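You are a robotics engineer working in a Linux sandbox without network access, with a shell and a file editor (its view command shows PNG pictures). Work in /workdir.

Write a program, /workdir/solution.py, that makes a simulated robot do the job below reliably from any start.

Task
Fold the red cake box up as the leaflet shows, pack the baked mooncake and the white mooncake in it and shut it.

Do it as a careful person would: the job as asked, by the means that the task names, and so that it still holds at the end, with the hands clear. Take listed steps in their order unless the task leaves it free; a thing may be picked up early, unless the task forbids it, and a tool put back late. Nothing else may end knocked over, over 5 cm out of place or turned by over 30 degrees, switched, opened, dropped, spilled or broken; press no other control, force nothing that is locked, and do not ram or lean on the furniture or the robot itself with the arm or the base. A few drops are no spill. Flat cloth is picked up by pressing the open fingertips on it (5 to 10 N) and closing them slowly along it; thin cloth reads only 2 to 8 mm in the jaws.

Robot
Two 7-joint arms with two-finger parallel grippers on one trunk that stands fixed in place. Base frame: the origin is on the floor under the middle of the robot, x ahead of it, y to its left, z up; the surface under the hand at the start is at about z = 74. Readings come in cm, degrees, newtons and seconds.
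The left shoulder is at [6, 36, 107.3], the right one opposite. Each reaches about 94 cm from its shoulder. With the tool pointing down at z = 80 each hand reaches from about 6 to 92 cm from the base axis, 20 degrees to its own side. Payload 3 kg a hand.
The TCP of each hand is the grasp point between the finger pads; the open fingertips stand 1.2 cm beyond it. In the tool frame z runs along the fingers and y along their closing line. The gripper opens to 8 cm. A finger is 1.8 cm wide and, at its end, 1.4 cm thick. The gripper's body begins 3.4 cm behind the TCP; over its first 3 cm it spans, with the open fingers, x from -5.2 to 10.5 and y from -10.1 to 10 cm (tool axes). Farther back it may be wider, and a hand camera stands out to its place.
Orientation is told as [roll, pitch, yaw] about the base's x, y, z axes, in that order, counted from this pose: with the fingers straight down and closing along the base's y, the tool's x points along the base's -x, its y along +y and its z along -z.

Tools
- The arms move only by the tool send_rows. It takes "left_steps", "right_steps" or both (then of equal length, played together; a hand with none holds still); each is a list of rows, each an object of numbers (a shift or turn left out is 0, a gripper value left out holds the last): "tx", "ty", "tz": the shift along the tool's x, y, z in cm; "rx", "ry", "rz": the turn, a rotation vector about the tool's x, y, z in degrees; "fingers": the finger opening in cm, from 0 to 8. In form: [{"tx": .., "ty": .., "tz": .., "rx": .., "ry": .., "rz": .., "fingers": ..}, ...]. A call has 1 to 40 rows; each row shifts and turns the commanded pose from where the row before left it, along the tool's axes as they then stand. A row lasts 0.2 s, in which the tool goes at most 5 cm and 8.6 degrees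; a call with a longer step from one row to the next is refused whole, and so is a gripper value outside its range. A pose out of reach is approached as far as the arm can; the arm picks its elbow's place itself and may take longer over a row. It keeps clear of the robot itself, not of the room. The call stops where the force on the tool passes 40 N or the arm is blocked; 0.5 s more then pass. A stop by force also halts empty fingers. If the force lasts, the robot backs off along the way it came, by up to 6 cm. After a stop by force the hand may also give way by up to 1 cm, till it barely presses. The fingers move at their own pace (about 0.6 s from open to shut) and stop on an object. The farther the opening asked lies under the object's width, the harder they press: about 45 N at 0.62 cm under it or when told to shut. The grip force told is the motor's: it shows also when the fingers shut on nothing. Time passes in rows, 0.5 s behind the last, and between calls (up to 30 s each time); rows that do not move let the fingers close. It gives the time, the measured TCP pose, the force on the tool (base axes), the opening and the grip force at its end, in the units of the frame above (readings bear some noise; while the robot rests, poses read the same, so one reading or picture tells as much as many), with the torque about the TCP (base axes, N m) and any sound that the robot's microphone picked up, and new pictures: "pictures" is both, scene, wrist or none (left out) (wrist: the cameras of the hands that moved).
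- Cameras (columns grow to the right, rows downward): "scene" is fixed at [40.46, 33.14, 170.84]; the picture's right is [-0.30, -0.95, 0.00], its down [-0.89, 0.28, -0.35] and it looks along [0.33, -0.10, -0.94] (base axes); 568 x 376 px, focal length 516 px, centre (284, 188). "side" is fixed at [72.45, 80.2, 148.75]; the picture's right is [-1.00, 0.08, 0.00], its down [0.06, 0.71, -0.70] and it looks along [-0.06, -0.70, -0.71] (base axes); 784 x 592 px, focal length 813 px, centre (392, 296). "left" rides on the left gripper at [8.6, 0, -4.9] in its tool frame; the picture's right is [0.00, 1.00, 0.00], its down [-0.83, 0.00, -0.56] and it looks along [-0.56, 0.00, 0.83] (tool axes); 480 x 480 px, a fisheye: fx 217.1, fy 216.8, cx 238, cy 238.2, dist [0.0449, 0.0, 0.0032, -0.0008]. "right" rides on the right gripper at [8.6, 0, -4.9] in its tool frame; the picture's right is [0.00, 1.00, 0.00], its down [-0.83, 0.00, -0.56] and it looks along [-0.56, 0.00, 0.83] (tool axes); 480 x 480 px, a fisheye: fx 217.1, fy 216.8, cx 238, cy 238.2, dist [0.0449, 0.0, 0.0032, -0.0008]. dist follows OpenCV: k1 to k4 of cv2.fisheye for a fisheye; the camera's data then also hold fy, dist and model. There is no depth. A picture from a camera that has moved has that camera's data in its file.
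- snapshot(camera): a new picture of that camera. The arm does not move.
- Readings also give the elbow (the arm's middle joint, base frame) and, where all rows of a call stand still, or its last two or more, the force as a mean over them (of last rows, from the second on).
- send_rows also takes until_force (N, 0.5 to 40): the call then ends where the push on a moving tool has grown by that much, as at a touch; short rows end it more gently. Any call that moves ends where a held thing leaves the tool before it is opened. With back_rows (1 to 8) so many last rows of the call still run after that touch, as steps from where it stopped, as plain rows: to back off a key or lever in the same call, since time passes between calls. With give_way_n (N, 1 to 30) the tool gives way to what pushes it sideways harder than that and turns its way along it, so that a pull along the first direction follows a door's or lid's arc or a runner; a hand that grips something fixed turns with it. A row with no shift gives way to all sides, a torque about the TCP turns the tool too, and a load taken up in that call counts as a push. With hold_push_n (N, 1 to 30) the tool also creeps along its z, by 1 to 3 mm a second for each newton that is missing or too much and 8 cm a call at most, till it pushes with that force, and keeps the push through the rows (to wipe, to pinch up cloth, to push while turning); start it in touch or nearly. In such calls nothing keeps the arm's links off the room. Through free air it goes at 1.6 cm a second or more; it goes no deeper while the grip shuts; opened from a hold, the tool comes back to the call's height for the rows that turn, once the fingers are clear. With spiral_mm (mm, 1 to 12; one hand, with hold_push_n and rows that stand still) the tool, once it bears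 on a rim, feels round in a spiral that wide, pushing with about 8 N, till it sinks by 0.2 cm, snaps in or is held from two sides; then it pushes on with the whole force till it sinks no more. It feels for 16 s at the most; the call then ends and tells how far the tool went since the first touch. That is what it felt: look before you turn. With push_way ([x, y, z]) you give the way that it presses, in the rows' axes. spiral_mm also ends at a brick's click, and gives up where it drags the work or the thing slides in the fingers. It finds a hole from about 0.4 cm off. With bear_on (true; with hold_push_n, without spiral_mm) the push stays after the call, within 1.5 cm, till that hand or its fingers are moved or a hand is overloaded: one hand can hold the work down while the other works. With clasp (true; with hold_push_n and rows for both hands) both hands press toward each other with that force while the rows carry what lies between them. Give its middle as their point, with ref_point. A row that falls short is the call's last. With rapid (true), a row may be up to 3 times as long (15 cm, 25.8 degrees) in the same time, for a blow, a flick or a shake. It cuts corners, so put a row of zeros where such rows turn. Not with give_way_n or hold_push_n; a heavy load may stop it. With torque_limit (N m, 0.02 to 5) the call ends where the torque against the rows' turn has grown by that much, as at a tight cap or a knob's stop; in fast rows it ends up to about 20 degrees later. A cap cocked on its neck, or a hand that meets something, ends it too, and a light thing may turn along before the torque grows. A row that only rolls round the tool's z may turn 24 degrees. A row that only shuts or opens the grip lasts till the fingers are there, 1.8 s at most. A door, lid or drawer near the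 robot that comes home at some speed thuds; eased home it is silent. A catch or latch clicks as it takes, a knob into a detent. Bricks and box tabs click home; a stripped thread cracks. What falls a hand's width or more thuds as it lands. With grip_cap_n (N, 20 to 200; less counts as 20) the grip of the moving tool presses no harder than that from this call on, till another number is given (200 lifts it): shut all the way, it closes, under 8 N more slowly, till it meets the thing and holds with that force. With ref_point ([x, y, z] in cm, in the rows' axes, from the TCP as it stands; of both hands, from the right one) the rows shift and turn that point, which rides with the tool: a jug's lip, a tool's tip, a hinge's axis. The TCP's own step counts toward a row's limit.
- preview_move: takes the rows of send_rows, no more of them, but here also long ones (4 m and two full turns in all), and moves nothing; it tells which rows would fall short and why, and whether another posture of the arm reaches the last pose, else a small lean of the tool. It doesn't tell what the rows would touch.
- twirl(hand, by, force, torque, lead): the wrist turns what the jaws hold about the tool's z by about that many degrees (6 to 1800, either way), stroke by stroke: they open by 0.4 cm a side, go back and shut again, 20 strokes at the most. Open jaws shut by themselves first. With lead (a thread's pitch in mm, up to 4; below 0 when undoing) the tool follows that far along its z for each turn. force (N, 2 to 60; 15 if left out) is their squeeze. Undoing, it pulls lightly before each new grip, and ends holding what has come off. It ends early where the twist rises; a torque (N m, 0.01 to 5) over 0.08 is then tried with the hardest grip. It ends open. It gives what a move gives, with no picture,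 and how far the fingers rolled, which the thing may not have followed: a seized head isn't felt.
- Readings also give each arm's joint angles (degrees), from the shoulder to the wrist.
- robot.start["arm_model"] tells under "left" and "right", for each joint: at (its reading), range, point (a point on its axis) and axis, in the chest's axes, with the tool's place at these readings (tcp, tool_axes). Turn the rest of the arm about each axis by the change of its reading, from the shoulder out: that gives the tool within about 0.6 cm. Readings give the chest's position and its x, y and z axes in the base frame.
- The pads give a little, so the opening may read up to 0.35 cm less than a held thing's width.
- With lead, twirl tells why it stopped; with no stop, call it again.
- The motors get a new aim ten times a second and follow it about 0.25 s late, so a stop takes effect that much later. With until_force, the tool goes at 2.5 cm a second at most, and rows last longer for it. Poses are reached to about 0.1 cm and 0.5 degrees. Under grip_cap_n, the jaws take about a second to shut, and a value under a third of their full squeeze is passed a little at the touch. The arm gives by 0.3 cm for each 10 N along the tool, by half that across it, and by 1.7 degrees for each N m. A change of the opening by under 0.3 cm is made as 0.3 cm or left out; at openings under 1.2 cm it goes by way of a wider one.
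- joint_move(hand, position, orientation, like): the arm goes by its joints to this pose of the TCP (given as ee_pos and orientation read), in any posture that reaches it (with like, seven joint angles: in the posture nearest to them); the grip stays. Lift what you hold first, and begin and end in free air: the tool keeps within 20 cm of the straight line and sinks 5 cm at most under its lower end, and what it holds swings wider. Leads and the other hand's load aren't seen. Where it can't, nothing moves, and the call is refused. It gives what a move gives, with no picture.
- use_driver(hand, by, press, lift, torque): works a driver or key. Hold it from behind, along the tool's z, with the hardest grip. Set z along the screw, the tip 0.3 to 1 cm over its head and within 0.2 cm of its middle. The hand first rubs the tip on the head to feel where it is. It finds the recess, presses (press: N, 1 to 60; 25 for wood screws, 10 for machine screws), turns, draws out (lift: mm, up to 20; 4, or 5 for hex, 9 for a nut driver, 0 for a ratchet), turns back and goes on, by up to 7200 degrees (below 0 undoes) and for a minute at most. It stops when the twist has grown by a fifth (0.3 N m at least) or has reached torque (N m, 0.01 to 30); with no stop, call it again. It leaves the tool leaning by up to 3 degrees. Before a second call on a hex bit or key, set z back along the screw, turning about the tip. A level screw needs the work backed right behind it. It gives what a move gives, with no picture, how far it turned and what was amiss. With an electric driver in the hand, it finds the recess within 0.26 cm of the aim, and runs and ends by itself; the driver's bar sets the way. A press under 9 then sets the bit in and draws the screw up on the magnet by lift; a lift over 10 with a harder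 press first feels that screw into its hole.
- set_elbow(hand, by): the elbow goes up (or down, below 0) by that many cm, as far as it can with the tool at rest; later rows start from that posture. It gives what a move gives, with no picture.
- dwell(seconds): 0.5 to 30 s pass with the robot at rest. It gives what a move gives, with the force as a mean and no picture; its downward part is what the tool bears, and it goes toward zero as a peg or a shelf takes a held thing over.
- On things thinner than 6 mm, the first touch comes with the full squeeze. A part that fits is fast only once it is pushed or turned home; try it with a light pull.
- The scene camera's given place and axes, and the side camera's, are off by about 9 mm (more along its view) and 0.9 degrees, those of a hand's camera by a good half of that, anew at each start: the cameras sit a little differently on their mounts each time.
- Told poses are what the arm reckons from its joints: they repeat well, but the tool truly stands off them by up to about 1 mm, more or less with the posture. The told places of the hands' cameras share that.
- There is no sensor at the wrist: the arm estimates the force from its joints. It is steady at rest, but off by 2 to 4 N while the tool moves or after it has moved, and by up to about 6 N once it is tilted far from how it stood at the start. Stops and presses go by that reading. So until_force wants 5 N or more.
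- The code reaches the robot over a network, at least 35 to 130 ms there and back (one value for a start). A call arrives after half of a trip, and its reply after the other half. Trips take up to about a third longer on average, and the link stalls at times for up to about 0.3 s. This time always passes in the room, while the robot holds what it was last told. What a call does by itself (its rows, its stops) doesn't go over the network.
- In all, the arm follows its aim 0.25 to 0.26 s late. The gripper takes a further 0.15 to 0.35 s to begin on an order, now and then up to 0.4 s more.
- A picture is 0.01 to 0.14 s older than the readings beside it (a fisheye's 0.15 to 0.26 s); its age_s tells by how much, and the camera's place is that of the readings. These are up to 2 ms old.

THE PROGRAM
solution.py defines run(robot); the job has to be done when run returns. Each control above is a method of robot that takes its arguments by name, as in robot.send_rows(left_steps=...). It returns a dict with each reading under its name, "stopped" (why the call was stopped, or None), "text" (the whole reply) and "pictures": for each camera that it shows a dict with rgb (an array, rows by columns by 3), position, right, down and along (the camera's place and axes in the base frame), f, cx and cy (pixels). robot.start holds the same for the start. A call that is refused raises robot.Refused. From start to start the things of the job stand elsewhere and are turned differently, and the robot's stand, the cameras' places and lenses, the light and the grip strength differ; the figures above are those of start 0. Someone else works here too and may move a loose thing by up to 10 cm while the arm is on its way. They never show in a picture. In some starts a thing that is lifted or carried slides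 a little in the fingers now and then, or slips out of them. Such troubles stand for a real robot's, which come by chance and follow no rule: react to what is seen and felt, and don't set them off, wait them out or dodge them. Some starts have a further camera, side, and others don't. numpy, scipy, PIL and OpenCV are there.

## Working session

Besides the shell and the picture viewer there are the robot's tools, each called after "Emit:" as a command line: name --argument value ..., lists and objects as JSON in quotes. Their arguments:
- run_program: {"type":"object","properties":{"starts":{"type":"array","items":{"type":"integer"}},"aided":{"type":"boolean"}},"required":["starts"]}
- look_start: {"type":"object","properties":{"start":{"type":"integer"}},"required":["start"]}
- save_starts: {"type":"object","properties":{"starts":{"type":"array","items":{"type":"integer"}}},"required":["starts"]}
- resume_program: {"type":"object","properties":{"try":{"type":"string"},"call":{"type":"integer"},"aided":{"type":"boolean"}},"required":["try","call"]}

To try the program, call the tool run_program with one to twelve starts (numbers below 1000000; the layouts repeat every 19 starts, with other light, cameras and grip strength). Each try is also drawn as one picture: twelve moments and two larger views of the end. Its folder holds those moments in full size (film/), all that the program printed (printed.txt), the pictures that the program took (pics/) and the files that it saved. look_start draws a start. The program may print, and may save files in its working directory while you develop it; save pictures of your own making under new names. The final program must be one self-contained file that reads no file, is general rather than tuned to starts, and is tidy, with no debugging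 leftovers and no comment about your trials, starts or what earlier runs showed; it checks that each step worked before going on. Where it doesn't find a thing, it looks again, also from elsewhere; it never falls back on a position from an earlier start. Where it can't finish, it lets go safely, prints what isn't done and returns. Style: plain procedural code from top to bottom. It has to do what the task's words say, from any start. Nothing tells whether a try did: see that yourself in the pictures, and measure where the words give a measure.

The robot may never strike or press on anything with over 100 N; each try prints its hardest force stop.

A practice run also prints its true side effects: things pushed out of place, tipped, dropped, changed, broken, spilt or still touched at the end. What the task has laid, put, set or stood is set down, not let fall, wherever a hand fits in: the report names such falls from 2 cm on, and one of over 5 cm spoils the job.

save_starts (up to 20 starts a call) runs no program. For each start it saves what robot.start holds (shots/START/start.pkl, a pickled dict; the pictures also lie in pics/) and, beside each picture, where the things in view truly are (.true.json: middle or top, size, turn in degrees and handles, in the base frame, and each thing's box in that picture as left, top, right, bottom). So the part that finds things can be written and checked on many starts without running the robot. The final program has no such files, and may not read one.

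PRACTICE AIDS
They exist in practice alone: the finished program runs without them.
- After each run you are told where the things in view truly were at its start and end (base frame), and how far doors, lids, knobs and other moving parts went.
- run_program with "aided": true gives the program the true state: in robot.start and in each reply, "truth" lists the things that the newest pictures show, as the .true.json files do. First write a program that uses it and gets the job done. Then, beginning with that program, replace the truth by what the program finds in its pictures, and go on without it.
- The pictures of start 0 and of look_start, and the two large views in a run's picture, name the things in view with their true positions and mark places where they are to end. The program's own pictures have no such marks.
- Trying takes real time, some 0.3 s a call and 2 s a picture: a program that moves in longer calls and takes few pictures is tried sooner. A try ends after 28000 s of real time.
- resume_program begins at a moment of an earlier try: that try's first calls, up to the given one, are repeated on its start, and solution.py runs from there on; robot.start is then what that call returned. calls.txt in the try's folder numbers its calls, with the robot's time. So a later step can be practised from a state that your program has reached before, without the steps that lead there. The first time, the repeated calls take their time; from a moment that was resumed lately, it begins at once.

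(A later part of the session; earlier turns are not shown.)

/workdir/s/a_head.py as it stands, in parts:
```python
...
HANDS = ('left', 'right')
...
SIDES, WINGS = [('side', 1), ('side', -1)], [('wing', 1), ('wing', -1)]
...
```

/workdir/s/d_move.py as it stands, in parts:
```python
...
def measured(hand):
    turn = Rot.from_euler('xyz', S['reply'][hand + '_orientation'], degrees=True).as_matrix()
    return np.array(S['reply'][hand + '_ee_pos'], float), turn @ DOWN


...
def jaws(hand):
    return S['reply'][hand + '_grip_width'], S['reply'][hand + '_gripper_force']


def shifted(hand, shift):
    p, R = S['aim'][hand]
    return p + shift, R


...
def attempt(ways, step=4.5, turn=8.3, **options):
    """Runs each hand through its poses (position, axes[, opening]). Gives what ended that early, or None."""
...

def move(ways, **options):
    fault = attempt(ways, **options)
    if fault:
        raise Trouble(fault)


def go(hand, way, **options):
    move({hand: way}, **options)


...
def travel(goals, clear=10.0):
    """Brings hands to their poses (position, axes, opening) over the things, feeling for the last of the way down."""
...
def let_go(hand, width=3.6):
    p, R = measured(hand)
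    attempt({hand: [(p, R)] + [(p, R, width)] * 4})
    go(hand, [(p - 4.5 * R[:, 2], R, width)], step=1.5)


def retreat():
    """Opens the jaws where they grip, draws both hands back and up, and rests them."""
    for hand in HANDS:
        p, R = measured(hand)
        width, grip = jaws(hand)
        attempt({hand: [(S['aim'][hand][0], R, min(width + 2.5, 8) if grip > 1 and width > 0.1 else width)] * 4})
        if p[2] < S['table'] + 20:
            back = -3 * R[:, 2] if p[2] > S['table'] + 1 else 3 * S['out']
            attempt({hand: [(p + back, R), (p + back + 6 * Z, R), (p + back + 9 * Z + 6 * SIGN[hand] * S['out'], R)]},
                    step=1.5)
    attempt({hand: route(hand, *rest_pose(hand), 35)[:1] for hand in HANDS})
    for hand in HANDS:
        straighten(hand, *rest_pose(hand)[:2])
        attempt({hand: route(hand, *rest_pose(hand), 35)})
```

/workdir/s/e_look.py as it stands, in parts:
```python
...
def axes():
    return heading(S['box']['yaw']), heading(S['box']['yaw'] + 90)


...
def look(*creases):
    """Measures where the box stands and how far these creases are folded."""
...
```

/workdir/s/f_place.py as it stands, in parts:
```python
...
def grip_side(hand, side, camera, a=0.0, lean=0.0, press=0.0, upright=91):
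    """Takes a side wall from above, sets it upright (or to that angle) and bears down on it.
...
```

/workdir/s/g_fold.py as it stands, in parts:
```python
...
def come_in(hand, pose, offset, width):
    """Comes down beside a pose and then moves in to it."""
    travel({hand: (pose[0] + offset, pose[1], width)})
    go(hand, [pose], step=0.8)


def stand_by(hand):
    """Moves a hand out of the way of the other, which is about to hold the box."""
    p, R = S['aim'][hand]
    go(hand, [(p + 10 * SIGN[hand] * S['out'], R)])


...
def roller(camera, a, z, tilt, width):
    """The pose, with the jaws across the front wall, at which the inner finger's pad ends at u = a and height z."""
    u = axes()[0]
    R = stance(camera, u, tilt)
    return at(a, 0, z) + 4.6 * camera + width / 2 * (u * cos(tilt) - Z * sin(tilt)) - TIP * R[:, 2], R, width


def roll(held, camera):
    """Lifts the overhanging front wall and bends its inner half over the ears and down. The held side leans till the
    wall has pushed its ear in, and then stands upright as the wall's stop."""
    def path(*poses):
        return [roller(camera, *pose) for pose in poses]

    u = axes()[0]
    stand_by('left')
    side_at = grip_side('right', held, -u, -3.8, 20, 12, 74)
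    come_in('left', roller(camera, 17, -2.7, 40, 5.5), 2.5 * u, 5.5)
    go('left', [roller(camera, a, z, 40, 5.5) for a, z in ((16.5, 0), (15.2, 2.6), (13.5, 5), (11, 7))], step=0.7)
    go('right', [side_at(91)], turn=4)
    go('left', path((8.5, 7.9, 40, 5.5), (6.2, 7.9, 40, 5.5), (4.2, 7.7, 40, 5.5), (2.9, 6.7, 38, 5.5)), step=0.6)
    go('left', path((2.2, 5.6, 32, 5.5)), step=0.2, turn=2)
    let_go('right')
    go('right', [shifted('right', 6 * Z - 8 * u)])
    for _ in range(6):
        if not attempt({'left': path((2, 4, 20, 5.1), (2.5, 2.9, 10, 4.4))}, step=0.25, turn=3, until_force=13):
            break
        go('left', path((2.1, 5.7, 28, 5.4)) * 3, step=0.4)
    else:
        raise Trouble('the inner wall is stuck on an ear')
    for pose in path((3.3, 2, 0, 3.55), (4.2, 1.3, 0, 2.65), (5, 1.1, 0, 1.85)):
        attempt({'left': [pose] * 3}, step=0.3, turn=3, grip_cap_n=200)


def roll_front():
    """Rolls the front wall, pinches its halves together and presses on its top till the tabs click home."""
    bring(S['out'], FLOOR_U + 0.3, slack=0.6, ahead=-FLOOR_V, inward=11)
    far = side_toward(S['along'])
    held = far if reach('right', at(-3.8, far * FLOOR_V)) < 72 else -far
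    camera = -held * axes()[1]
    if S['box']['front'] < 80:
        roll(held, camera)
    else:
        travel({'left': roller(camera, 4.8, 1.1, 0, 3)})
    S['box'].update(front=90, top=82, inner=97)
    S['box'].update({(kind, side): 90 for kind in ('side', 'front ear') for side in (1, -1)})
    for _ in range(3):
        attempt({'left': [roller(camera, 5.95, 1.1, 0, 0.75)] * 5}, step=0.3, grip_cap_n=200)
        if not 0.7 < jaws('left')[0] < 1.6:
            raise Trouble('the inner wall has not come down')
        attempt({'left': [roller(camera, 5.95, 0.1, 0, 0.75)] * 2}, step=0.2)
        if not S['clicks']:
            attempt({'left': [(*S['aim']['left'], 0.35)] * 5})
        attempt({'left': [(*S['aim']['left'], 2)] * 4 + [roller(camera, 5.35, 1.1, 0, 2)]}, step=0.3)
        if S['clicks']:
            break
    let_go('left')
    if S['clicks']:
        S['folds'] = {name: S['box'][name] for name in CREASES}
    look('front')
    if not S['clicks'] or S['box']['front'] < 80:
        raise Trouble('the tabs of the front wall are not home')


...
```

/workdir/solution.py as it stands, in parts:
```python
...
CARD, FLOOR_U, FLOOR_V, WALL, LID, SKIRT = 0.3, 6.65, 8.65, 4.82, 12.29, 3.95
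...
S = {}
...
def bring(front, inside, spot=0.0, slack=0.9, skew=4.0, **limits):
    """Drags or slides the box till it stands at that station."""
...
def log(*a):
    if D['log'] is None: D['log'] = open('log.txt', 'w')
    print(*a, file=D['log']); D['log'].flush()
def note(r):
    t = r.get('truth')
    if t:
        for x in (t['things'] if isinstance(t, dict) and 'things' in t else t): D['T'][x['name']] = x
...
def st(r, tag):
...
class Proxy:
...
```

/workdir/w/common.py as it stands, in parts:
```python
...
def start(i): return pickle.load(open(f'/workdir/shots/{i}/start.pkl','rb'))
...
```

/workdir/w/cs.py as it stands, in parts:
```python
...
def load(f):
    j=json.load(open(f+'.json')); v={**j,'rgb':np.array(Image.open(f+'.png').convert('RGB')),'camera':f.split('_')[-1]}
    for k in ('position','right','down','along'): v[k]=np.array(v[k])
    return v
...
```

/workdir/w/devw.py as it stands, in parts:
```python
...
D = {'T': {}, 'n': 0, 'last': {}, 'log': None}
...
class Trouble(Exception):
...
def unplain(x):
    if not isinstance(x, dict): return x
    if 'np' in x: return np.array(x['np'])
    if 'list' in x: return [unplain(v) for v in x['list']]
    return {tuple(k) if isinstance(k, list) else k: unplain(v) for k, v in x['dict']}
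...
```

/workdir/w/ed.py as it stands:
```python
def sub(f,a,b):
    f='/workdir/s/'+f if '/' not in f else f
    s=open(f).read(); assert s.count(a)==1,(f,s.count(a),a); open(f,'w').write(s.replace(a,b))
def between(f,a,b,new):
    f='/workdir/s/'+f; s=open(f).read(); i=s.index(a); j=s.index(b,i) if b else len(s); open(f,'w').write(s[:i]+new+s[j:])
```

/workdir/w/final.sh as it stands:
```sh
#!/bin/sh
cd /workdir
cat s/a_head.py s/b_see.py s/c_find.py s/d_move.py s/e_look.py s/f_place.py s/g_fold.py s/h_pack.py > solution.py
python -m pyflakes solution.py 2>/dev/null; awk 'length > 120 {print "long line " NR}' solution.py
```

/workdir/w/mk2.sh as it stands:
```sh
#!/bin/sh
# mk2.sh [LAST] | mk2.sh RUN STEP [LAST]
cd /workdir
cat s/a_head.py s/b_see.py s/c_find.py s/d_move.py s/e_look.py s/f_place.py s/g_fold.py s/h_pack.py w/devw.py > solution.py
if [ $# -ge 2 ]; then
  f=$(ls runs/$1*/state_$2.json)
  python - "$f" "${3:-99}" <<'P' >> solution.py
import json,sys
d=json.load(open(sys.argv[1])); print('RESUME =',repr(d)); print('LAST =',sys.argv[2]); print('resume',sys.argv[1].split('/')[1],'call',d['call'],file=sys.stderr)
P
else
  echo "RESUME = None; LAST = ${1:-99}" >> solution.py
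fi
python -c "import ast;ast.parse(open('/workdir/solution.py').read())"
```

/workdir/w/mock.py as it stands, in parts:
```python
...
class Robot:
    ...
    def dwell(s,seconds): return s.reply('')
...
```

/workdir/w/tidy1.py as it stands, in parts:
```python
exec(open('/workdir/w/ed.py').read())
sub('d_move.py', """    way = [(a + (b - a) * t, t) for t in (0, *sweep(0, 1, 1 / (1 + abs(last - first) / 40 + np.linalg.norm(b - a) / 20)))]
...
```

Emit:
resume_program --try "062_start1017" --call 195 --aided true

```text
start 1017: the program ran to its end; ended at 472 s after 12 calls; force stops 0; side effects: none; picture: runs/064_start1017/film.png
truly, at the start (base frame, cm): red cake box middle [56.8, 13.7, 74.1], turned 107.0 degrees; baked mooncake middle [76.7, 36.6, 76.1], turned -84.0 degrees; red cake box inside top [56.6, 13.6, 74.3], turned 107.0 degrees; white mooncake middle [78.8, 45.3, 76.1], turned -84.0 degrees; red cake box left back ear middle [51.4, 0.5, 74.1], turned to 0.0 degrees (shut 90.0, open 0.0); red cake box left lid wing middle [42.6, -1.1, 74.1], turned to 0.0 degrees (shut 90.0, open 0.0); red cake box back wall middle [48.1, 11.0, 74.1], turned to -0.0 degrees (shut 90.0, open 0.0); red cake box left side middle [60.0, 3.1, 74.1], turned to 0.0 degrees (shut 90.0, open 0.0); red cake box lid middle [39.9, 8.5, 74.1], turned to -0.0 degrees (shut 90.0, open 0.0); red cake box lid flap middle [32.2, 6.1, 74.1], turned to 0.0 degrees (shut 90.0, open 0.0); cake box leaflet middle [77.0, -7.7, 87.3], turned -134.0 degrees; red cake box left front ear middle [68.9, 5.8, 74.1], turned to -0.0 degrees (shut 90.0, open 0.0); red cake box right lid wing middle [36.7, 18.0, 74.1], turned to 0.0 degrees (shut 90.0, open 0.0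); red cake box right back ear middle [44.9, 21.6, 74.1], turned to 0.0 degrees (shut 90.0, open 0.0); red cake box front wall middle [65.5, 16.3, 74.1], turned to -0.0 degrees (shut 90.0, open 0.0); red cake box right side middle [53.6, 24.3, 74.1], turned to 0.0 degrees (shut 90.0, open 0.0)
truly, at the end (base frame, cm): red cake box middle [52.8, 25.8, 74.1], turned -135.0 degrees; baked mooncake middle [76.7, 36.6, 76.1], turned -84.0 degrees; red cake box inside top [52.9, 25.7, 74.3], turned -135.0 degrees; white mooncake middle [78.8, 45.3, 76.1], turned -84.0 degrees; red cake box left front ear middle [52.3, 34.4, 76.6], turned to 89.5 degrees (shut 90.0, open 0.0); red cake box wall top middle [48.2, 30.3, 79.1], turned to 71.9 degrees (shut 90.0, open 0.0)
truly, parts that move: red cake box left back ear turns from 90 (shut) to 0 (open) degrees: 0 at the start, -18.9 to 145.7 on the way, 73.2 at the end; red cake box left lid wing turns from 90 (shut) to 0 (open) degrees: 0 at the start, 0 to 12.4 on the way, 1.4 at the end; red cake box back wall turns from 90 (shut) to 0 (open) degrees: -0 at the start, -0 to 17.3 on the way, 2.3 at the end; red cake box left side turns from 90 (shut) to 0 (open) degrees: 0 at the start, 0 to 143.5 on the way, 88.2 at the end; red cake box lid turns from 90 (shut) to 0 (open) degrees: -0 at the start, -1.3 to 0.1 on the way, -1.1 at the end; red cake box lid flap turns from 90 (shut) to 0 (open) degrees: 0 at the start, 0 to 0 on the way, 0 at the end; red cake box left front ear turns from 90 (shut) to 0 (open) degrees: -0 at the start, -18.9 to 148.9 on the way, 89.5 at the end; red cake box right lid wing turns from 90 (shut) to 0 (open) degrees: 0 at the start, 0 to 0 on the way, 0 at the end
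```

```bash
cd /workdir; cut -c1-330 runs/064_start1017/log.txt | head -12; ls runs/064_start1017/pics/*.png; cat runs/064_start1017/calls.txt | tail -13 | awk '{printf "%s:%s:%s ", $1,$2,substr($4,1,4)}'
```

```text
3 t449 start |l 5.94 -3.80 2.42 F 0 2 6 w1.66 g16.5 |r -14.65 9.25 13.70 F 0 1 2 w3.55 g0.0 |box 52.6 26.0 y135 t0 bw=2 fw=90 iw=94 l=-1 lbe=73 lfe=91 ls=88 rbe=74 rfe=91 rs=88 wt=74 
4 t451 retreat:576<run<<module> |l 6.25 -3.80 2.45 F -1 1 -0 w4.18 g0.0 |r -14.37 9.25 13.69 F 0 1 2 w3.55 g0.1 |box 52.8 25.8 y135 t0 fw=89 iw=102 lfe=90 rfe=90 wt=72 
5 t454 retreat:579<run<<module> |l 12.14 -3.81 14.25 F -0 0 0 w4.18 g0.1 |r -14.38 9.25 13.71 F 2 0 1 w3.55 g0.1  
6 t456 retreat:576<run<<module> |l 12.13 -3.81 14.25 F -0 0 0 w4.18 g0.1 |r -14.38 9.26 13.69 F 2 0 1 w3.55 g0.2  
7 t459 retreat:579<run<<module> |l 12.15 -3.82 14.25 F 0 1 1 w4.18 g0.1  
8 t460 retreat:581<run<<module>  
9 t466 straighten:498<retreat<run llw=1 
10 t467 retreat:584<run<<module>  
11 t470 straighten:498<retreat<run  
12 t472 retreat:584<run<<module>  
runs/064_start1017/pics/238_side.png
runs/064_start1017/pics/239_scene.png
runs/064_start1017/pics/240_left.png
195:448.9:send 196:449.0:snap 197:449.1:snap 198:449.1:snap 199:451.4:send 200:454.3:send 201:455.6:send 202:458.8:send 203:460.3:send 204:465.8:join 205:467.2:send 206:470.0:join 207:471.8:send 
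```

```bash
cd /workdir; python - <<'EOF'
from PIL import Image
ps=['runs/064_start1017/pics/238_side.png','runs/062_start1017/pics/249_left.png','runs/062_start1017/pics/250_right.png']
W=Image.new('RGB',(1440,480)); x=0
for p in ps:
    im=Image.open(p).convert('RGB'); im=im.resize((480,int(im.size[1]*480/im.size[0]))); W.paste(im,(x,0)); x+=480
W.save('w/v.png')
EOF
sed -n '194,207p' runs/062_start1017/calls.txt; grep -n -A14 -m1 "^--- 4" runs/064_start1017/texts.txt | cut -c1-160 | head -16
```

```text
194 447.2 s send_rows
195 448.9 s send_rows
196 450.7 s send_rows
197 453.6 s send_rows
198 455.0 s send_rows
199 457.9 s send_rows
200 459.5 s send_rows
201 462.1 s send_rows
202 464.9 s joint_move
203 466.2 s send_rows
204 466.9 s send_rows
205 471.7 s joint_move
206 473.4 s send_rows
207 478.0 s send_rows
1:--- 4
2-clock: 451.4
3-left_ee_pos: [51.07, 32.91, 76.45]
4-left_orientation: [0.2, -0.1, -134.7]
5-left_wrist_force: [-0.2, -1.5, -0.5]
6-left_mean force: [-0.43, -1.36, -0.27]
7-left_wrist_torque: [0.15, -0.08, 0.27]
8-left_grip_width: 4.18
9-left_gripper_force: 0.0
10-left_joint angles: [153.0, -27.0, -156.1, 141.9, -38.9, 16.7, -102.5]
11-left_elbow: [26.28, 42.61, 131.97]
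12-right_ee_pos: [56.42, 9.1, 87.69]
13-right_orientation: [1.0, -19.6, 134.1]
14-right_wrist_force: [-1.0, -0.9, 2.2]
15-right_mean force: [-0.95, -0.92, 2.19]
```

View /workdir/w/v.png

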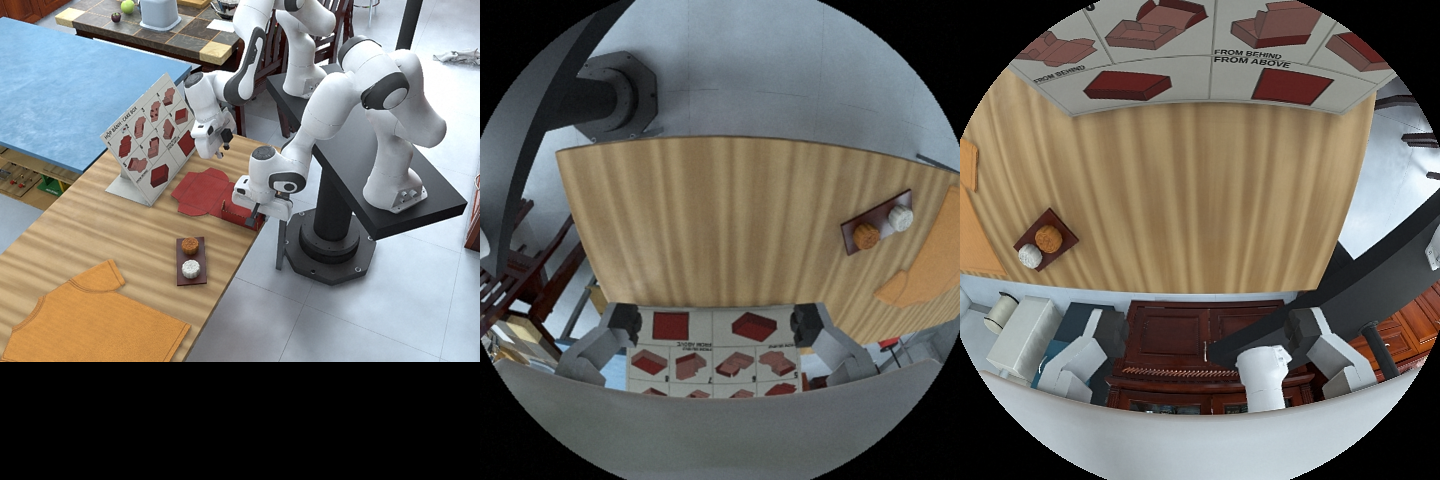

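```bash
cd /workdir; cat > w/probe.py <<'EOF'

def run(robot):
    S.update(robot=Proxy(robot), reply=robot.start, table=74.0, mounts={}, gains={}, cakes={}, packed={}, clicks=0)
    S['box'] = {'x': 52.5, 'y': 25.5, 'yaw': 135.0}
    note(robot.start)
    log(robot.start['text'][:900])
    S['robot'].snapshot(camera='side')
    def inner(): st(robot.start, 'start')
    inner()
    S['robot'].dwell(seconds=1.0)
EOF
sh w/mk2.sh 3; cat w/probe.py >> solution.py
```

```text
(no output)
```

Emit:
resume_program --try "062_start1017" --call 196 --aided true

```text
start 1017: the program ran to its end; ended at 452 s after 2 calls; force stops 0; side effects: cake box front is still touched; cake box inner is still touched; picture: runs/065_start1017/film.png
truly, at the start (base frame, cm): red cake box middle [56.8, 13.7, 74.1], turned 107.0 degrees; baked mooncake middle [76.7, 36.6, 76.1], turned -84.0 degrees; red cake box inside top [56.6, 13.6, 74.3], turned 107.0 degrees; white mooncake middle [78.8, 45.3, 76.1], turned -84.0 degrees; red cake box left back ear middle [51.4, 0.5, 74.1], turned to 0.0 degrees (shut 90.0, open 0.0); red cake box left lid wing middle [42.6, -1.1, 74.1], turned to 0.0 degrees (shut 90.0, open 0.0); red cake box back wall middle [48.1, 11.0, 74.1], turned to -0.0 degrees (shut 90.0, open 0.0); red cake box left side middle [60.0, 3.1, 74.1], turned to 0.0 degrees (shut 90.0, open 0.0); red cake box lid middle [39.9, 8.5, 74.1], turned to -0.0 degrees (shut 90.0, open 0.0); red cake box lid flap middle [32.2, 6.1, 74.1], turned to 0.0 degrees (shut 90.0, open 0.0); cake box leaflet middle [77.0, -7.7, 87.3], turned -134.0 degrees; red cake box left front ear middle [68.9, 5.8, 74.1], turned to -0.0 degrees (shut 90.0, open 0.0);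 red cake box right lid wing middle [36.7, 18.0, 74.1], turned to 0.0 degrees (shut 90.0, open 0.0); red cake box right back ear middle [44.9, 21.6, 74.1], turned to 0.0 degrees (shut 90.0, open 0.0); red cake box front wall middle [65.5, 16.3, 74.1], turned to -0.0 degrees (shut 90.0, open 0.0); red cake box right side middle [53.6, 24.3, 74.1], turned to 0.0 degrees (shut 90.0, open 0.0)
truly, at the end (base frame, cm): red cake box middle [51.9, 26.8, 74.2], turned -133.0 degrees; baked mooncake middle [76.7, 36.6, 76.1], turned -84.0 degrees; red cake box inside top [52.0, 26.6, 74.3], turned -133.0 degrees; white mooncake middle [78.8, 45.3, 76.1], turned -84.0 degrees; red cake box left front ear middle [51.2, 35.3, 76.7], turned to 89.3 degrees (shut 90.0, open 0.0); red cake box inner wall middle [48.5, 29.9, 77.5], turned to 68.0 degrees (shut 90.0, open 0.0); red cake box front wall middle [46.9, 31.4, 76.6], turned to 86.7 degrees (shut 90.0, open 0.0); red cake box wall top middle [47.1, 31.3, 79.1], turned to 71.3 degrees (shut 90.0, open 0.0); red cake box left side middle [57.9, 33.1, 76.6], turned to 87.9 degrees (shut 90.0, open 0.0); red cake box right front ear middle [43.3, 26.9, 76.7], turned to 89.3 degrees (shut 90.0, open 0.0); red cake box left back ear middle [61.3, 26.4, 76.6], turned to 73.1 degrees (shut 90.0, open 0.0); red cake box right lid wing middle [58.1, 7.2, 74.4], turned to 0.0 degrees (shut 90.0, open 0.0); red cake box right side middle [45.9, 20.4, 76.6], turned to 87.9 degrees (shut 90.0, open 0.0); red cake box right back ear middle [52.9, 17.4, 76.6], turned to 73.6 degrees (shut 90.0, open 0.0); red cake box back wall middle [58.5, 20.5, 74.2], turned to 2.0 degrees (shut 90.0, open 0.0); red cake box lid middle [64.8, 14.7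, 74.4], turned to -1.1 degrees (shut 90.0, open 0.0)
truly, parts that move: red cake box left back ear turns from 90 (shut) to 0 (open) degrees: 0 at the start, 0 to 73.2 on the way, 73.1 at the end; red cake box left lid wing turns from 90 (shut) to 0 (open) degrees: 0 at the start, 0 to 0 on the way, 0 at the end; red cake box back wall turns from 90 (shut) to 0 (open) degrees: -0 at the start, -0 to 2.3 on the way, 2 at the end; red cake box left side turns from 90 (shut) to 0 (open) degrees: 0 at the start, 0 to 88.5 on the way, 87.9 at the end; red cake box lid turns from 90 (shut) to 0 (open) degrees: -0 at the start, -1.1 to -0 on the way, -1.1 at the end; red cake box lid flap turns from 90 (shut) to 0 (open) degrees: 0 at the start, 0 to 0 on the way, 0 at the end; red cake box left front ear turns from 90 (shut) to 0 (open) degrees: -0 at the start, -0 to 90.6 on the way, 89.3 at the end; red cake box right lid wing turns from 90 (shut) to 0 (open) degrees: 0 at the start, 0 to 0 on the way, 0 at the end
```

```bash
cd /workdir; cut -c1-330 runs/065_start1017/log.txt | grep -v "^right_\|^chest\|torque\|elbow"
```

```text
clock: 450.7
left_ee_pos: [50.99, 32.91, 76.22]
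left_orientation: [-0.6, -0.1, -134.7]
left_wrist_force: [-0.5, -1.4, -1.1]
left_mean force: [-0.23, -1.09, -0.5]
left_grip_width: 4.2
left_gripper_force: 0.7
left_joint angles: [153.5, -27.2, -156.4, 141.6, -39.3, 17.4, -101.9]
left joints allow a turn about the tool's z of: [130.0, -50.0]
1 t451 start |l 4.90 -3.92 2.22 F -1 1 -1 w4.20 g0.7 |r -15.31 9.79 13.69 F 0 1 2 w3.55 g0.0 |box 51.9 26.7 y137 t0 bw=2 fw=87 iw=68 l=-1 lbe=73 lfe=89 ls=88 rbe=74 rfe=89 rs=88 wt=71 
2 t452 run:1499<<module><_run_code |l 4.84 -3.86 2.23 F -1 1 -1 w4.20 g0.9 |r -15.38 9.86 13.69 F 0 1 2 w3.55 g0.2 |box 51.9 26.8 y137 t0  
```

```bash
cd /workdir; cat runs/05[3-6]*/log.txt runs/060*/log.txt | grep "stopped in" | sed -E 's/^[0-9]+ t[0-9]+ ([a-z_]+):[0-9]+([^ ]*) .*stopped in row [0-9]+ \(([a-z]+) hand\): (.{0,45}).*/\1\2 \4/' | sed -E 's/[0-9]+/N/g' | sort | uniq -c | sort -rn | head -14; cat runs/05[3-6]*/log.txt runs/060*/log.txt | grep -E "^[0-9]+ t[0-9]+ roll_front:" | grep -E "w(0\.[7-9]|1\.)" | sed -E 's/.*\|l [^F]*F [-0-9 ]+ (w[0-9.]+ g[0-9]+).*/\1/' | cut -c1-4 | sort | uniq -c | tr '\n' ' '
```

```text
     36 roll<roll_front the force on the tool changed by as much as w
     11 roll<roll_front the held thing left the tool; the commanded p
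     10 pinch<pick<pack the held thing left the tool; the commanded p
      5   !! TROUBLE stopped in row N (left hand): the force on the tool changed by as much as was asked; the commanded pose now lies on the row's line, as far along as the tool got
      4 grip_side<slide<bring the force on the tool changed by as much as w
      3 set_down<pack the held thing left the tool; the commanded p
      3 pick<pack the arm was blocked (forearm on something out
      3   !! TROUBLE stopped in row N (right hand): the arm was blocked (forearm on something outside); the commanded pose is now the measured one
      2 run<<module><_run_code the held thing left the tool; the commanded p
      2 roll_front the force on the tool passed its limit at N 
      2 overfold<fold_pair<fold_wings the force on the tool passed its limit at N 
      2 overfold<fold_pair<fold_wings the force on the tool changed by as much as w
      1   !! TROUBLE stopped in row N (right hand): the force on the tool passed its limit at N N (the readings are from after the stop); the commanded pose is now the measured one
      1   !! TROUBLE stopped in row N (right hand): the force on the tool changed by as much as was asked; the commanded pose now lies on the row's line, as far along as the tool got
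     66 w0.9       9 w1.0       1 w1.1       2 w1.2       1 w1.3       1 w1.7 
```

```bash
cd /workdir; cat > w/fix1.py <<'EOF'
exec(open('/workdir/w/ed.py').read())
sub('d_move.py', '''def move(ways, **options):
''', '''def insist(ways, **options):
    """As attempt, but goes on where the call ended only because the card gave way in the jaws."""
    for _ in range(4):
        if 'held thing' not in (attempt(ways, **options) or ''):
            return


def move(ways, **options):
''')
sub('d_move.py', '''    """Opens the jaws where they grip, draws both hands back and up, and rests them."""
''', '''    """Opens the jaws wide unless they are shut empty, draws both hands back and up, and rests them."""
''')
sub('d_move.py', '''        width, grip = jaws(hand)
        attempt({hand: [(S['aim'][hand][0], R, min(width + 2.5, 8) if grip > 1 and width > 0.1 else width)] * 4})
''', '''        insist({hand: [(S['aim'][hand][0], R, 8.0 if jaws(hand)[0] > 0.1 else 0.0)] * 5})
''')
between('g_fold.py', 'def roll(held, camera):', 'def roll_front():', '''def roll(held, camera):
    """Lifts the overhanging front wall and bends its inner half over the ears. The held side leans till the wall has
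    pushed its ear in, and then stands upright as the wall's stop."""
    u = axes()[0]
    stand_by('left')
    side_at = grip_side('right', held, -u, -3.8, 20, 12, 74)
    come_in('left', roller(camera, 17, -2.7, 40, 5.5), 2.5 * u, 5.5)
    go('left', [roller(camera, a, z, 40, 5.5) for a, z in ((16.5, 0), (15.2, 2.6), (13.5, 5), (11, 7))], step=0.7)
    go('right', [side_at(91)], turn=4)
    over = [roller(camera, a, z, 40, 5.5) for a, z in ((8.5, 7.9), (6.2, 7.9), (4.2, 7.7))]
    go('left', over + [roller(camera, 2.9, 6.7, 38, 5.5)], step=0.6)
    go('left', [roller(camera, 2.2, 5.6, 32, 5.5)], step=0.2, turn=2)
    let_go('right')
    go('right', [shifted('right', 6 * Z - 8 * u)])


def press_in(camera):
    """Works the inner wall down past the ears and draws it toward the front wall."""
    down = [roller(camera, 2, 4, 20, 5.1), roller(camera, 2.5, 2.9, 10, 4.4)]
    for _ in range(6):
        if not attempt({'left': down}, step=0.25, turn=3, until_force=13):
            break
        go('left', [roller(camera, 2.1, 5.7, 28, 5.4)] * 3, step=0.4)
    else:
        raise Trouble('the inner wall is stuck on an ear')
    for a, z, width in ((3.3, 2, 3.55), (4.2, 1.3, 2.65), (5, 1.1, 1.85)):
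        insist({'left': [roller(camera, a, z, 0, width)] * 3}, step=0.3, turn=3, grip_cap_n=200)


''')
sub('g_fold.py', '''        travel({'left': roller(camera, 4.8, 1.1, 0, 3)})
''', '''        travel({'left': roller(camera, 2.1, 5.7, 28, 7)})
    press_in(camera)
''')
sub('g_fold.py', '''        attempt({'left': [roller(camera, 5.95, 1.1, 0, 0.75)] * 5}, step=0.3, grip_cap_n=200)
''', '''        insist({'left': [roller(camera, 5.95, 1.1, 0, 0.75)] * 5}, step=0.3, grip_cap_n=200)
''')
sub('g_fold.py', '''        attempt({'left': [roller(camera, 5.95, 0.1, 0, 0.75)] * 2}, step=0.2)
''', '''        insist({'left': [roller(camera, 5.95, 0.1, 0, 0.75)] * 2}, step=0.2)
''')
sub('g_fold.py', '''        attempt({'left': [(*S['aim']['left'], 2)] * 4 + [roller''', '''        insist({'left': [(*S['aim']['left'], 2)] * 4 + [roller''')
sub('d_move.py', '''    attempt({hand: [(p, R)] + [(p, R, width)] * 4})
''', '''    insist({hand: [(p, R)] + [(p, R, width)] * 4})
''')
EOF
python w/fix1.py; sh w/final.sh; sed -n '60,200p' w/devw.py | cut -c1-220; ls runs/063_start1017/; cat runs/05[3-6]*/log.txt runs/060*/log.txt | grep -m3 "held thing" | sed -E 's/.*stopped in/stopped in/' | cut -c1-200
```

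```text
    log('  ==', tag, 'err %.2f %.2f yaw %.1f' % (b['x'] - x, b['y'] - y, wrap(b['yaw'] - yaw)), 'at %.1f %.1f %.0f' % (b['x'], b['y'], b['yaw']),
        ' '.join('%s=%.0f' % (short(n), b[n]) for n in creases), '| true', ' '.join('%s=%.0f' % kv for kv in sorted(angles().items()) if abs(kv[1]) > 2), '| share', D.get('share'))
_look, _fit_box, _carry_out, _run, _Trouble = look, fit_box, carry_out, run, Trouble
def fit_box(*a, **k):
    r = _fit_box(*a, **k); D['share'] = round(float(r[1]), 2); return r
def look(*creases, **k):
    t = time.process_time(); before = dict(S['box'])
    try: return _look(*creases, **k)
    finally:
        import pickle; pickle.dump(dict(before=before, after=S['box'], creases=creases, views=S.get('views'), T=D['T'], mounts=S['mounts'], gains=S['gains'], table=S['table']), open('look_%03d.pkl' % D['n'], 'wb'))
        compare('look cpu %.1f' % (time.process_time() - t), creases)
class Trouble(Exception):
    def __init__(self, text): super().__init__(text); log('  !! TROUBLE', text); D.setdefault('troubles', []).append('%d:%s' % (D['n'], str(text)[:60]))
def plain(x):
    if isinstance(x, np.ndarray): return {'np': x.tolist()}
    if isinstance(x, dict): return {'dict': [[list(k) if isinstance(k, tuple) else k, plain(v)] for k, v in x.items()]}
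    if isinstance(x, (tuple, list)): return {'list': [plain(v) for v in x]}
    return x.item() if isinstance(x, np.generic) else x
def unplain(x):
    if not isinstance(x, dict): return x
    if 'np' in x: return np.array(x['np'])
    if 'list' in x: return [unplain(v) for v in x['list']]
    return {tuple(k) if isinstance(k, list) else k: unplain(v) for k, v in x['dict']}
class Enough(BaseException): pass
def carry_out(step, creases):
    number = [s[1] for s in STEPS].index(step)
    if RESUME and number < RESUME['step']: return None
    if RESUME and number == RESUME['step']:
        S.update(unplain(RESUME['S'])); D['n'] = RESUME['call']; D['T'].update(RESUME['T']); note(S['reply'])
        if number in (7, 8): look()
    json.dump({'step': number, 'call': D['n'], 'T': D['T'], 'S': plain({k: v for k, v in S.items() if k not in ('robot', 'reply', 'views')})}, open('state_%d.json' % number, 'w'))
    if number > LAST: raise Enough
    log('#### STEP', number, STEPS[number][0], 'after call', D['n'])
    fault = _carry_out(step, creases)
    if number == 0 and not fault:
        compare('survey'); log('  out', S['out'], 'edge', S['edge'], 'mounts', S['mounts'], 'table', S['table'])
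    for c in CAKES:
        t = D['T'].get(c + ' mooncake'); mine = {**S['cakes'], **S['packed']}.get(c)
        if t and mine is not None and number in (0, 7, 8): log('  cake', c, 'err', mine - t['centre'], 'true', t['centre'], 'tilt', t['tilt'])
    return fault
def run(robot):
    note(robot.start)
    try: _run(Proxy(robot))
    except Enough: print('stopped after step', LAST)
    except Exception: log(traceback.format_exc()); print(traceback.format_exc()[-600:])
    print('troubles', D.get('troubles'), 'calls', D['n'], 'clock %.0f' % S['reply']['clock'])
calls.txt
film
film.png
log.txt
look_042.pkl
look_058.pkl
look_078.pkl
look_114.pkl
look_157.pkl
look_172.pkl
look_205.pkl
pics
printed.txt
solution.py
state_0.json
state_1.json
state_2.json
state_3.json
state_4.json
texts.txt
stopped in row 4 (left hand): the held thing left the tool; the commanded pose is now the measured one
stopped in row 3 (right hand): the held thing left the tool; the commanded pose is now the measured one
stopped in row 4 (left hand): the held thing left the tool; the commanded pose is now the measured one
```

```bash
cd /workdir; sh w/mk2.sh 3; python - <<'EOF' >> solution.py
import json
d=json.load(open('/workdir/runs/063_start1017/state_3.json'))
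print('ST =',repr(d['S']))
print('''
def run(robot):
    S.update(unplain(ST)); S.update(robot=Proxy(robot), reply=robot.start); note(robot.start)
    S['aim'] = {hand: measured(hand) for hand in HANDS}
    S['box'].update(x=52.1, y=25.2, yaw=135.0); S['box'].update(front=90, top=82, inner=97)
    S['box'].update({(kind, side): 90 for kind in ('side', 'front ear') for side in (1, -1)})
    try:
        retreat(); look(*SIDES, 'front'); roll_front()
    except Exception: print(traceback.format_exc()[-500:])
    print('troubles', D.get('troubles'), 'clicks', S['clicks'])
''')
EOF
```

```text
(no output)
```

Emit:
resume_program --try "062_start1017" --call 196 --aided true

```text
start 1017: the program ran to its end; ended at 556 s after 44 calls; force stops 1, the hardest at 43 N; side effects: cake box front is still touched; cake box roll is still touched; cake box right side is still touched; picture: runs/066_start1017/film.png
truly, at the start (base frame, cm): red cake box middle [56.8, 13.7, 74.1], turned 107.0 degrees; baked mooncake middle [76.7, 36.6, 76.1], turned -84.0 degrees; red cake box inside top [56.6, 13.6, 74.3], turned 107.0 degrees; white mooncake middle [78.8, 45.3, 76.1], turned -84.0 degrees; red cake box left back ear middle [51.4, 0.5, 74.1], turned to 0.0 degrees (shut 90.0, open 0.0); red cake box left lid wing middle [42.6, -1.1, 74.1], turned to 0.0 degrees (shut 90.0, open 0.0); red cake box back wall middle [48.1, 11.0, 74.1], turned to -0.0 degrees (shut 90.0, open 0.0); red cake box left side middle [60.0, 3.1, 74.1], turned to 0.0 degrees (shut 90.0, open 0.0); red cake box lid middle [39.9, 8.5, 74.1], turned to -0.0 degrees (shut 90.0, open 0.0); red cake box lid flap middle [32.2, 6.1, 74.1], turned to 0.0 degrees (shut 90.0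, open 0.0); cake box leaflet middle [77.0, -7.7, 87.3], turned -134.0 degrees; red cake box left front ear middle [68.9, 5.8, 74.1], turned to -0.0 degrees (shut 90.0, open 0.0); red cake box right lid wing middle [36.7, 18.0, 74.1], turned to 0.0 degrees (shut 90.0, open 0.0); red cake box right back ear middle [44.9, 21.6, 74.1], turned to 0.0 degrees (shut 90.0, open 0.0); red cake box front wall middle [65.5, 16.3, 74.1], turned to -0.0 degrees (shut 90.0, open 0.0); red cake box right side middle [53.6, 24.3, 74.1], turned to 0.0 degrees (shut 90.0, open 0.0)
truly, at the end (base frame, cm): red cake box middle [52.9, 24.3, 74.1], turned -137.0 degrees; baked mooncake middle [76.7, 36.6, 76.1], turned -84.0 degrees; red cake box inside top [53.0, 24.1, 74.3], turned -137.0 degrees; white mooncake middle [78.8, 45.3, 76.1], turned -84.0 degrees; red cake box left front ear middle [52.9, 33.7, 77.2], turned to 79.2 degrees (shut 90.0, open 0.0); red cake box right back ear middle [53.3, 15.0, 76.5], turned to 73.6 degrees (shut 90.0, open 0.0); red cake box right side middle [46.6, 18.4, 76.6], turned to 90.7 degrees (shut 90.0, open 0.0); red cake box inner wall middle [48.2, 29.3, 79.9], turned to 45.3 degrees (shut 90.0, open 0.0); red cake box wall top middle [46.6, 30.9, 78.5], turned to 50.6 degrees (shut 90.0, open 0.0); red cake box front wall middle [47.4, 30.1, 76.2], turned to 57.5 degrees (shut 90.0, open 0.0); red cake box left side middle [59.6, 30.6, 76.5], turned to 75.3 degrees (shut 90.0, open 0.0); red cake box back wall middle [59.1, 17.6, 74.2], turned to 1.9 degrees (shut 90.0, open 0.0); red cake box right lid wing middle [57.8, 4.4, 74.5], turned to 0.0 degrees (shut 90.0, open 0.0); red cake box left back ear middle [62.7, 23.7, 77.1], turned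 to 73.1 degrees (shut 90.0, open 0.0); red cake box lid middle [64.9, 11.4, 74.5], turned to -0.5 degrees (shut 90.0, open 0.0); red cake box left lid wing middle [72.4, 18.0, 74.5], turned to 1.4 degrees (shut 90.0, open 0.0)
truly, parts that move: red cake box left back ear turns from 90 (shut) to 0 (open) degrees: 0 at the start, 0 to 73.2 on the way, 73.1 at the end; red cake box left lid wing turns from 90 (shut) to 0 (open) degrees: 0 at the start, 0 to 1.4 on the way, 1.4 at the end; red cake box back wall turns from 90 (shut) to 0 (open) degrees: -0 at the start, -0 to 2.8 on the way, 1.9 at the end; red cake box left side turns from 90 (shut) to 0 (open) degrees: 0 at the start, 0 to 90.8 on the way, 75.3 at the end; red cake box lid turns from 90 (shut) to 0 (open) degrees: -0 at the start, -1.1 to -0 on the way, -0.5 at the end; red cake box lid flap turns from 90 (shut) to 0 (open) degrees: 0 at the start, 0 to 0 on the way, 0 at the end; red cake box left front ear turns from 90 (shut) to 0 (open) degrees: -0 at the start, -0 to 90.6 on the way, 79.2 at the end; red cake box right lid wing turns from 90 (shut) to 0 (open) degrees: 0 at the start, 0 to 0 on the way, 0 at the end
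2, in roll
    go('left', [roller(camera, 2.2, 5.6, 32, 5.5)], step=0.2, turn=2)
    ~~^^^^^^^^^^^^^^^^^^^^^^^^^^^^^^^^^^^^^^^^^^^^^^^^^^^^^^^^^^^^^^^
  File "solution.py", line 457, in go
    move({hand: way}, **options)
    ~~~~^^^^^^^^^^^^^^^^^^^^^^^^
  File "solution.py", line 453, in move
    raise Trouble(fault)
<run_path>.Trouble: stopped in row 4 (left hand): the force on the tool passed its limit at 43 N (the readings are from after the stop); the commanded pose is now the measured one

troubles ['44:stopped in row 4 (left hand): the force on the tool passed i'] clicks 0
```

```bash
cd /workdir; cut -c1-200 runs/066_start1017/log.txt | grep -v "straighten\|travel:.*overlook" | head -40
```

```text
1 t453 insist:446<retreat<run |l 4.83 -3.85 2.26 F -0 1 0 w8.00 g0.0 |r -15.38 9.86 13.69 F 0 1 2 w3.55 g0.1 |box 51.9 26.8 y137 t0 bw=2 fw=65 iw=53 l=-1 lbe=73 lfe=86 ls=85 rbe=74 rfe=86 rs=85 wt=56 
2 t456 retreat:585<run<<module> |l 11.25 -3.85 14.23 F 0 0 0 w8.00 g0.1 |r -15.19 9.67 13.71 F 2 1 2 w3.55 g0.1 |box 52.2 26.6 y136 t0 fw=52 iw=48 l=-0 lfe=78 ls=78 rfe=78 rs=78 wt=54 
3 t458 insist:446<retreat<run |l 11.23 -3.87 14.23 F 0 -0 0 w8.00 g0.0 |r -15.18 9.66 13.71 F 2 1 2 w8.00 g0.0  
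4 t461 retreat:585<run<<module> |l 11.24 -3.87 14.23 F 0 0 0 w8.00 g0.1  
5 t462 retreat:587<run<<module>  
7 t469 retreat:590<run<<module>  
9 t473 retreat:590<run<<module>  
  == look cpu 3.3 err -0.09 -0.04 yaw 0.2 at 52.1 26.6 136 side+1=82 side-1=79 front=52 | true bw=3 fw=52 iw=48 lbe=73 lfe=78 ls=78 rbe=74 rfe=78 rs=78 wt=54 | share 0.61
16 t489 travel:516<slide<bring  
17 t494 travel:522<slide<bring  
18 t496 travel:522<grip_side<slide |l 0.22 -10.30 10.09 F 0 0 2 w3.61 g0.0  
19 t498 travel:531<grip_side<slide |l 0.12 -10.30 7.12 F -0 1 1 w3.61 g0.1  
20 t500 grip_side:795<slide<bring |l 0.04 -9.36 3.24 F 1 1 0 w3.61 g0.1  
21 t503 grip_side:796<slide<bring |l 0.04 -9.36 3.25 F 1 1 0 w0.29 g24.2 ls=77 
22 t504 grip_side:799<slide<bring |l 0.03 -8.56 3.33 F 1 -0 0 w0.29 g24.8 fw=50 lfe=88 ls=91 rfe=76 rs=76 
23 t506 slide:812<bring<roll_front |l 0.04 -8.54 3.32 F 1 1 0 w0.29 g24.1 |box 52.2 25.0 y135 t0  
24 t508 insist:446<let_go<slide |l 0.04 -8.54 3.32 F 1 1 0 w3.59 g0.1 lfe=76 ls=76 
25 t509 let_go:575<slide<bring |l -0.03 -8.46 7.81 F 2 1 0 w3.59 g0.0  
  == look cpu 1.9 err -0.09 -0.16 yaw 0.2 at 52.1 24.8 135  | true bw=2 fw=50 iw=48 lbe=73 lfe=76 ls=76 rbe=74 rfe=76 rs=76 wt=53 | share 0.73
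32 t523 stand_by:861<roll<roll_front  
33 t526 travel:522<grip_side<roll |r -4.35 10.81 9.99 F -1 1 1 w3.65 g0.1  
34 t528 travel:531<grip_side<roll |r -4.33 10.79 6.92 F -1 3 2 w3.65 g0.1  
35 t530 grip_side:795<roll<roll_front |r -4.25 9.67 3.13 F 0 1 2 w3.65 g0.1  
36 t532 grip_side:796<roll<roll_front |r -4.26 9.53 3.13 F 1 2 1 w0.29 g24.1 |box 52.1 24.9 y135 t0 iw=47 rs=74 wt=52 
37 t534 grip_side:799<roll<roll_front |r -4.25 9.48 3.13 F -1 5 10 w0.29 g23.8 |box 52.2 24.9 y135 t0  
38 t538 travel:522<come_in<roll |l 22.37 -4.35 10.07 F 0 2 0 w5.50 g0.1 |r -4.30 9.48 3.10 F -2 3 8 w0.29 g24.8 |box 52.2 25.0 y135 t0  
39 t544 travel:531<come_in<roll |l 22.39 -4.31 -3.60 F 1 1 -0 w5.50 g0.0 |r -4.28 9.47 3.10 F -0 2 7 w0.29 g24.4  
40 t545 come_in:855<roll<roll_front |l 19.86 -4.41 -3.58 F 0 1 -1 w5.50 g0.0 |r -4.28 9.47 3.10 F -0 2 7 w0.29 g24.2  
41 t550 roll:1008<roll_front<run |l 13.87 -4.39 6.18 F 0 1 -2 w5.50 g0.0 |r -4.29 9.46 3.10 F -1 2 7 w0.29 g24.2  
42 t551 roll:1009<roll_front<run |l 13.87 -4.39 6.18 F 0 1 -1 w5.50 g0.0 |r -4.31 8.61 3.22 F -2 4 8 w0.29 g24.0 rfe=87 rs=90 
43 t555 roll:1011<roll_front<run |l 7.67 -4.48 6.80 F 19 -3 29 w5.46 g0.1 |r -4.24 8.52 3.22 F -7 6 9 w0.32 g24.0 |box 52.8 24.3 y132 t0 fw=59 iw=46 lfe=81 ls=76 rfe=89 rs=92 wt=51 
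44 t556 roll:1012<roll_front<run |l 7.62 -4.74 6.68 F 4 -1 5 w5.50 g0.4 |r -4.24 8.63 3.21 F -3 2 4 w0.29 g23.6 |box 52.9 24.3 y133 t0 fw=58 lfe=79 stopped in row 4 (left hand): the force on the tool 
     joints ('left', [120, -36, -134, 155, -20, -17, -137], [51.2, 33.1, 80.7]) ('right', [39, 47, 8, 95, 22, 40, -106], [49.5, 15.3, 77.2])
  !! TROUBLE stopped in row 4 (left hand): the force on the tool passed its limit at 43 N (the readings are from after the stop); the commanded pose is now the measured one
```

```bash
cd /workdir; cat > w/fix2.py <<'EOF'
exec(open('/workdir/w/ed.py').read())
sub('g_fold.py', '''    over = [roller(camera, a, z, 40, 5.5) for a, z in ((8.5, 7.9), (6.2, 7.9), (4.2, 7.7))]
    go('left', over + [roller(camera, 2.9, 6.7, 38, 5.5)], step=0.6)
''', '''    if S['box']['front'] < 25:
        over = (8.5, 7.9, 40, 5.5), (6.2, 7.9, 40, 5.5), (4.2, 7.7, 40, 5.5), (2.9, 6.7, 38, 5.5)
    else:
        over = (10, 7.9, 45, 7.5), (5, 7.9, 45, 7.5), (2.4, 7.7, 45, 7.2), (2.1, 6.7, 38, 6.3)
    go('left', [roller(camera, *pose) for pose in over], step=0.6)
''')
sub('g_fold.py', '''pushed its ear in, and then stands upright as the wall's stop."""''', '''pushed its ear in, and then stands upright as the wall's stop. A wall that is curled already takes wider jaws."""''')
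sub('g_fold.py', '''    if S['box']['front'] < 80:
        roll(held, camera)
    else:
        travel({'left': roller(camera, 2.1, 5.7, 28, 7)})
    press_in(camera)
''', '''    roll(held, camera)
    press_in(camera)
''')
sub('g_fold.py', '''    bring(S['out'], FLOOR_U + 0.3, slack=0.6''', '''    if S['clicks'] and S['box']['front'] >= 80:
        return
    S['clicks'] = 0
    bring(S['out'], FLOOR_U + 0.3, slack=0.6''')
EOF
python w/fix2.py; tail -n 12 solution.py > w/probe2.py; grep -c "^ST" w/probe2.py; sh w/final.sh; sh w/mk2.sh 3; (echo; cat w/probe2.py) >> solution.py; python -c "import ast;ast.parse(open('solution.py').read())"; tail -n 13 solution.py | cut -c1-100
```

```text
1

ST = {'dict': [['table', 74.0], ['mounts', {'dict': [['left', {'np': [0.14856142415868723, -0.032890

def run(robot):
    S.update(unplain(ST)); S.update(robot=Proxy(robot), reply=robot.start); note(robot.start)
    S['aim'] = {hand: measured(hand) for hand in HANDS}
    S['box'].update(x=52.1, y=25.2, yaw=135.0); S['box'].update(front=90, top=82, inner=97)
    S['box'].update({(kind, side): 90 for kind in ('side', 'front ear') for side in (1, -1)})
    try:
        retreat(); look(*SIDES, 'front'); roll_front()
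    except Exception: print(traceback.format_exc()[-500:])
    print('troubles', D.get('troubles'), 'clicks', S['clicks'])
```

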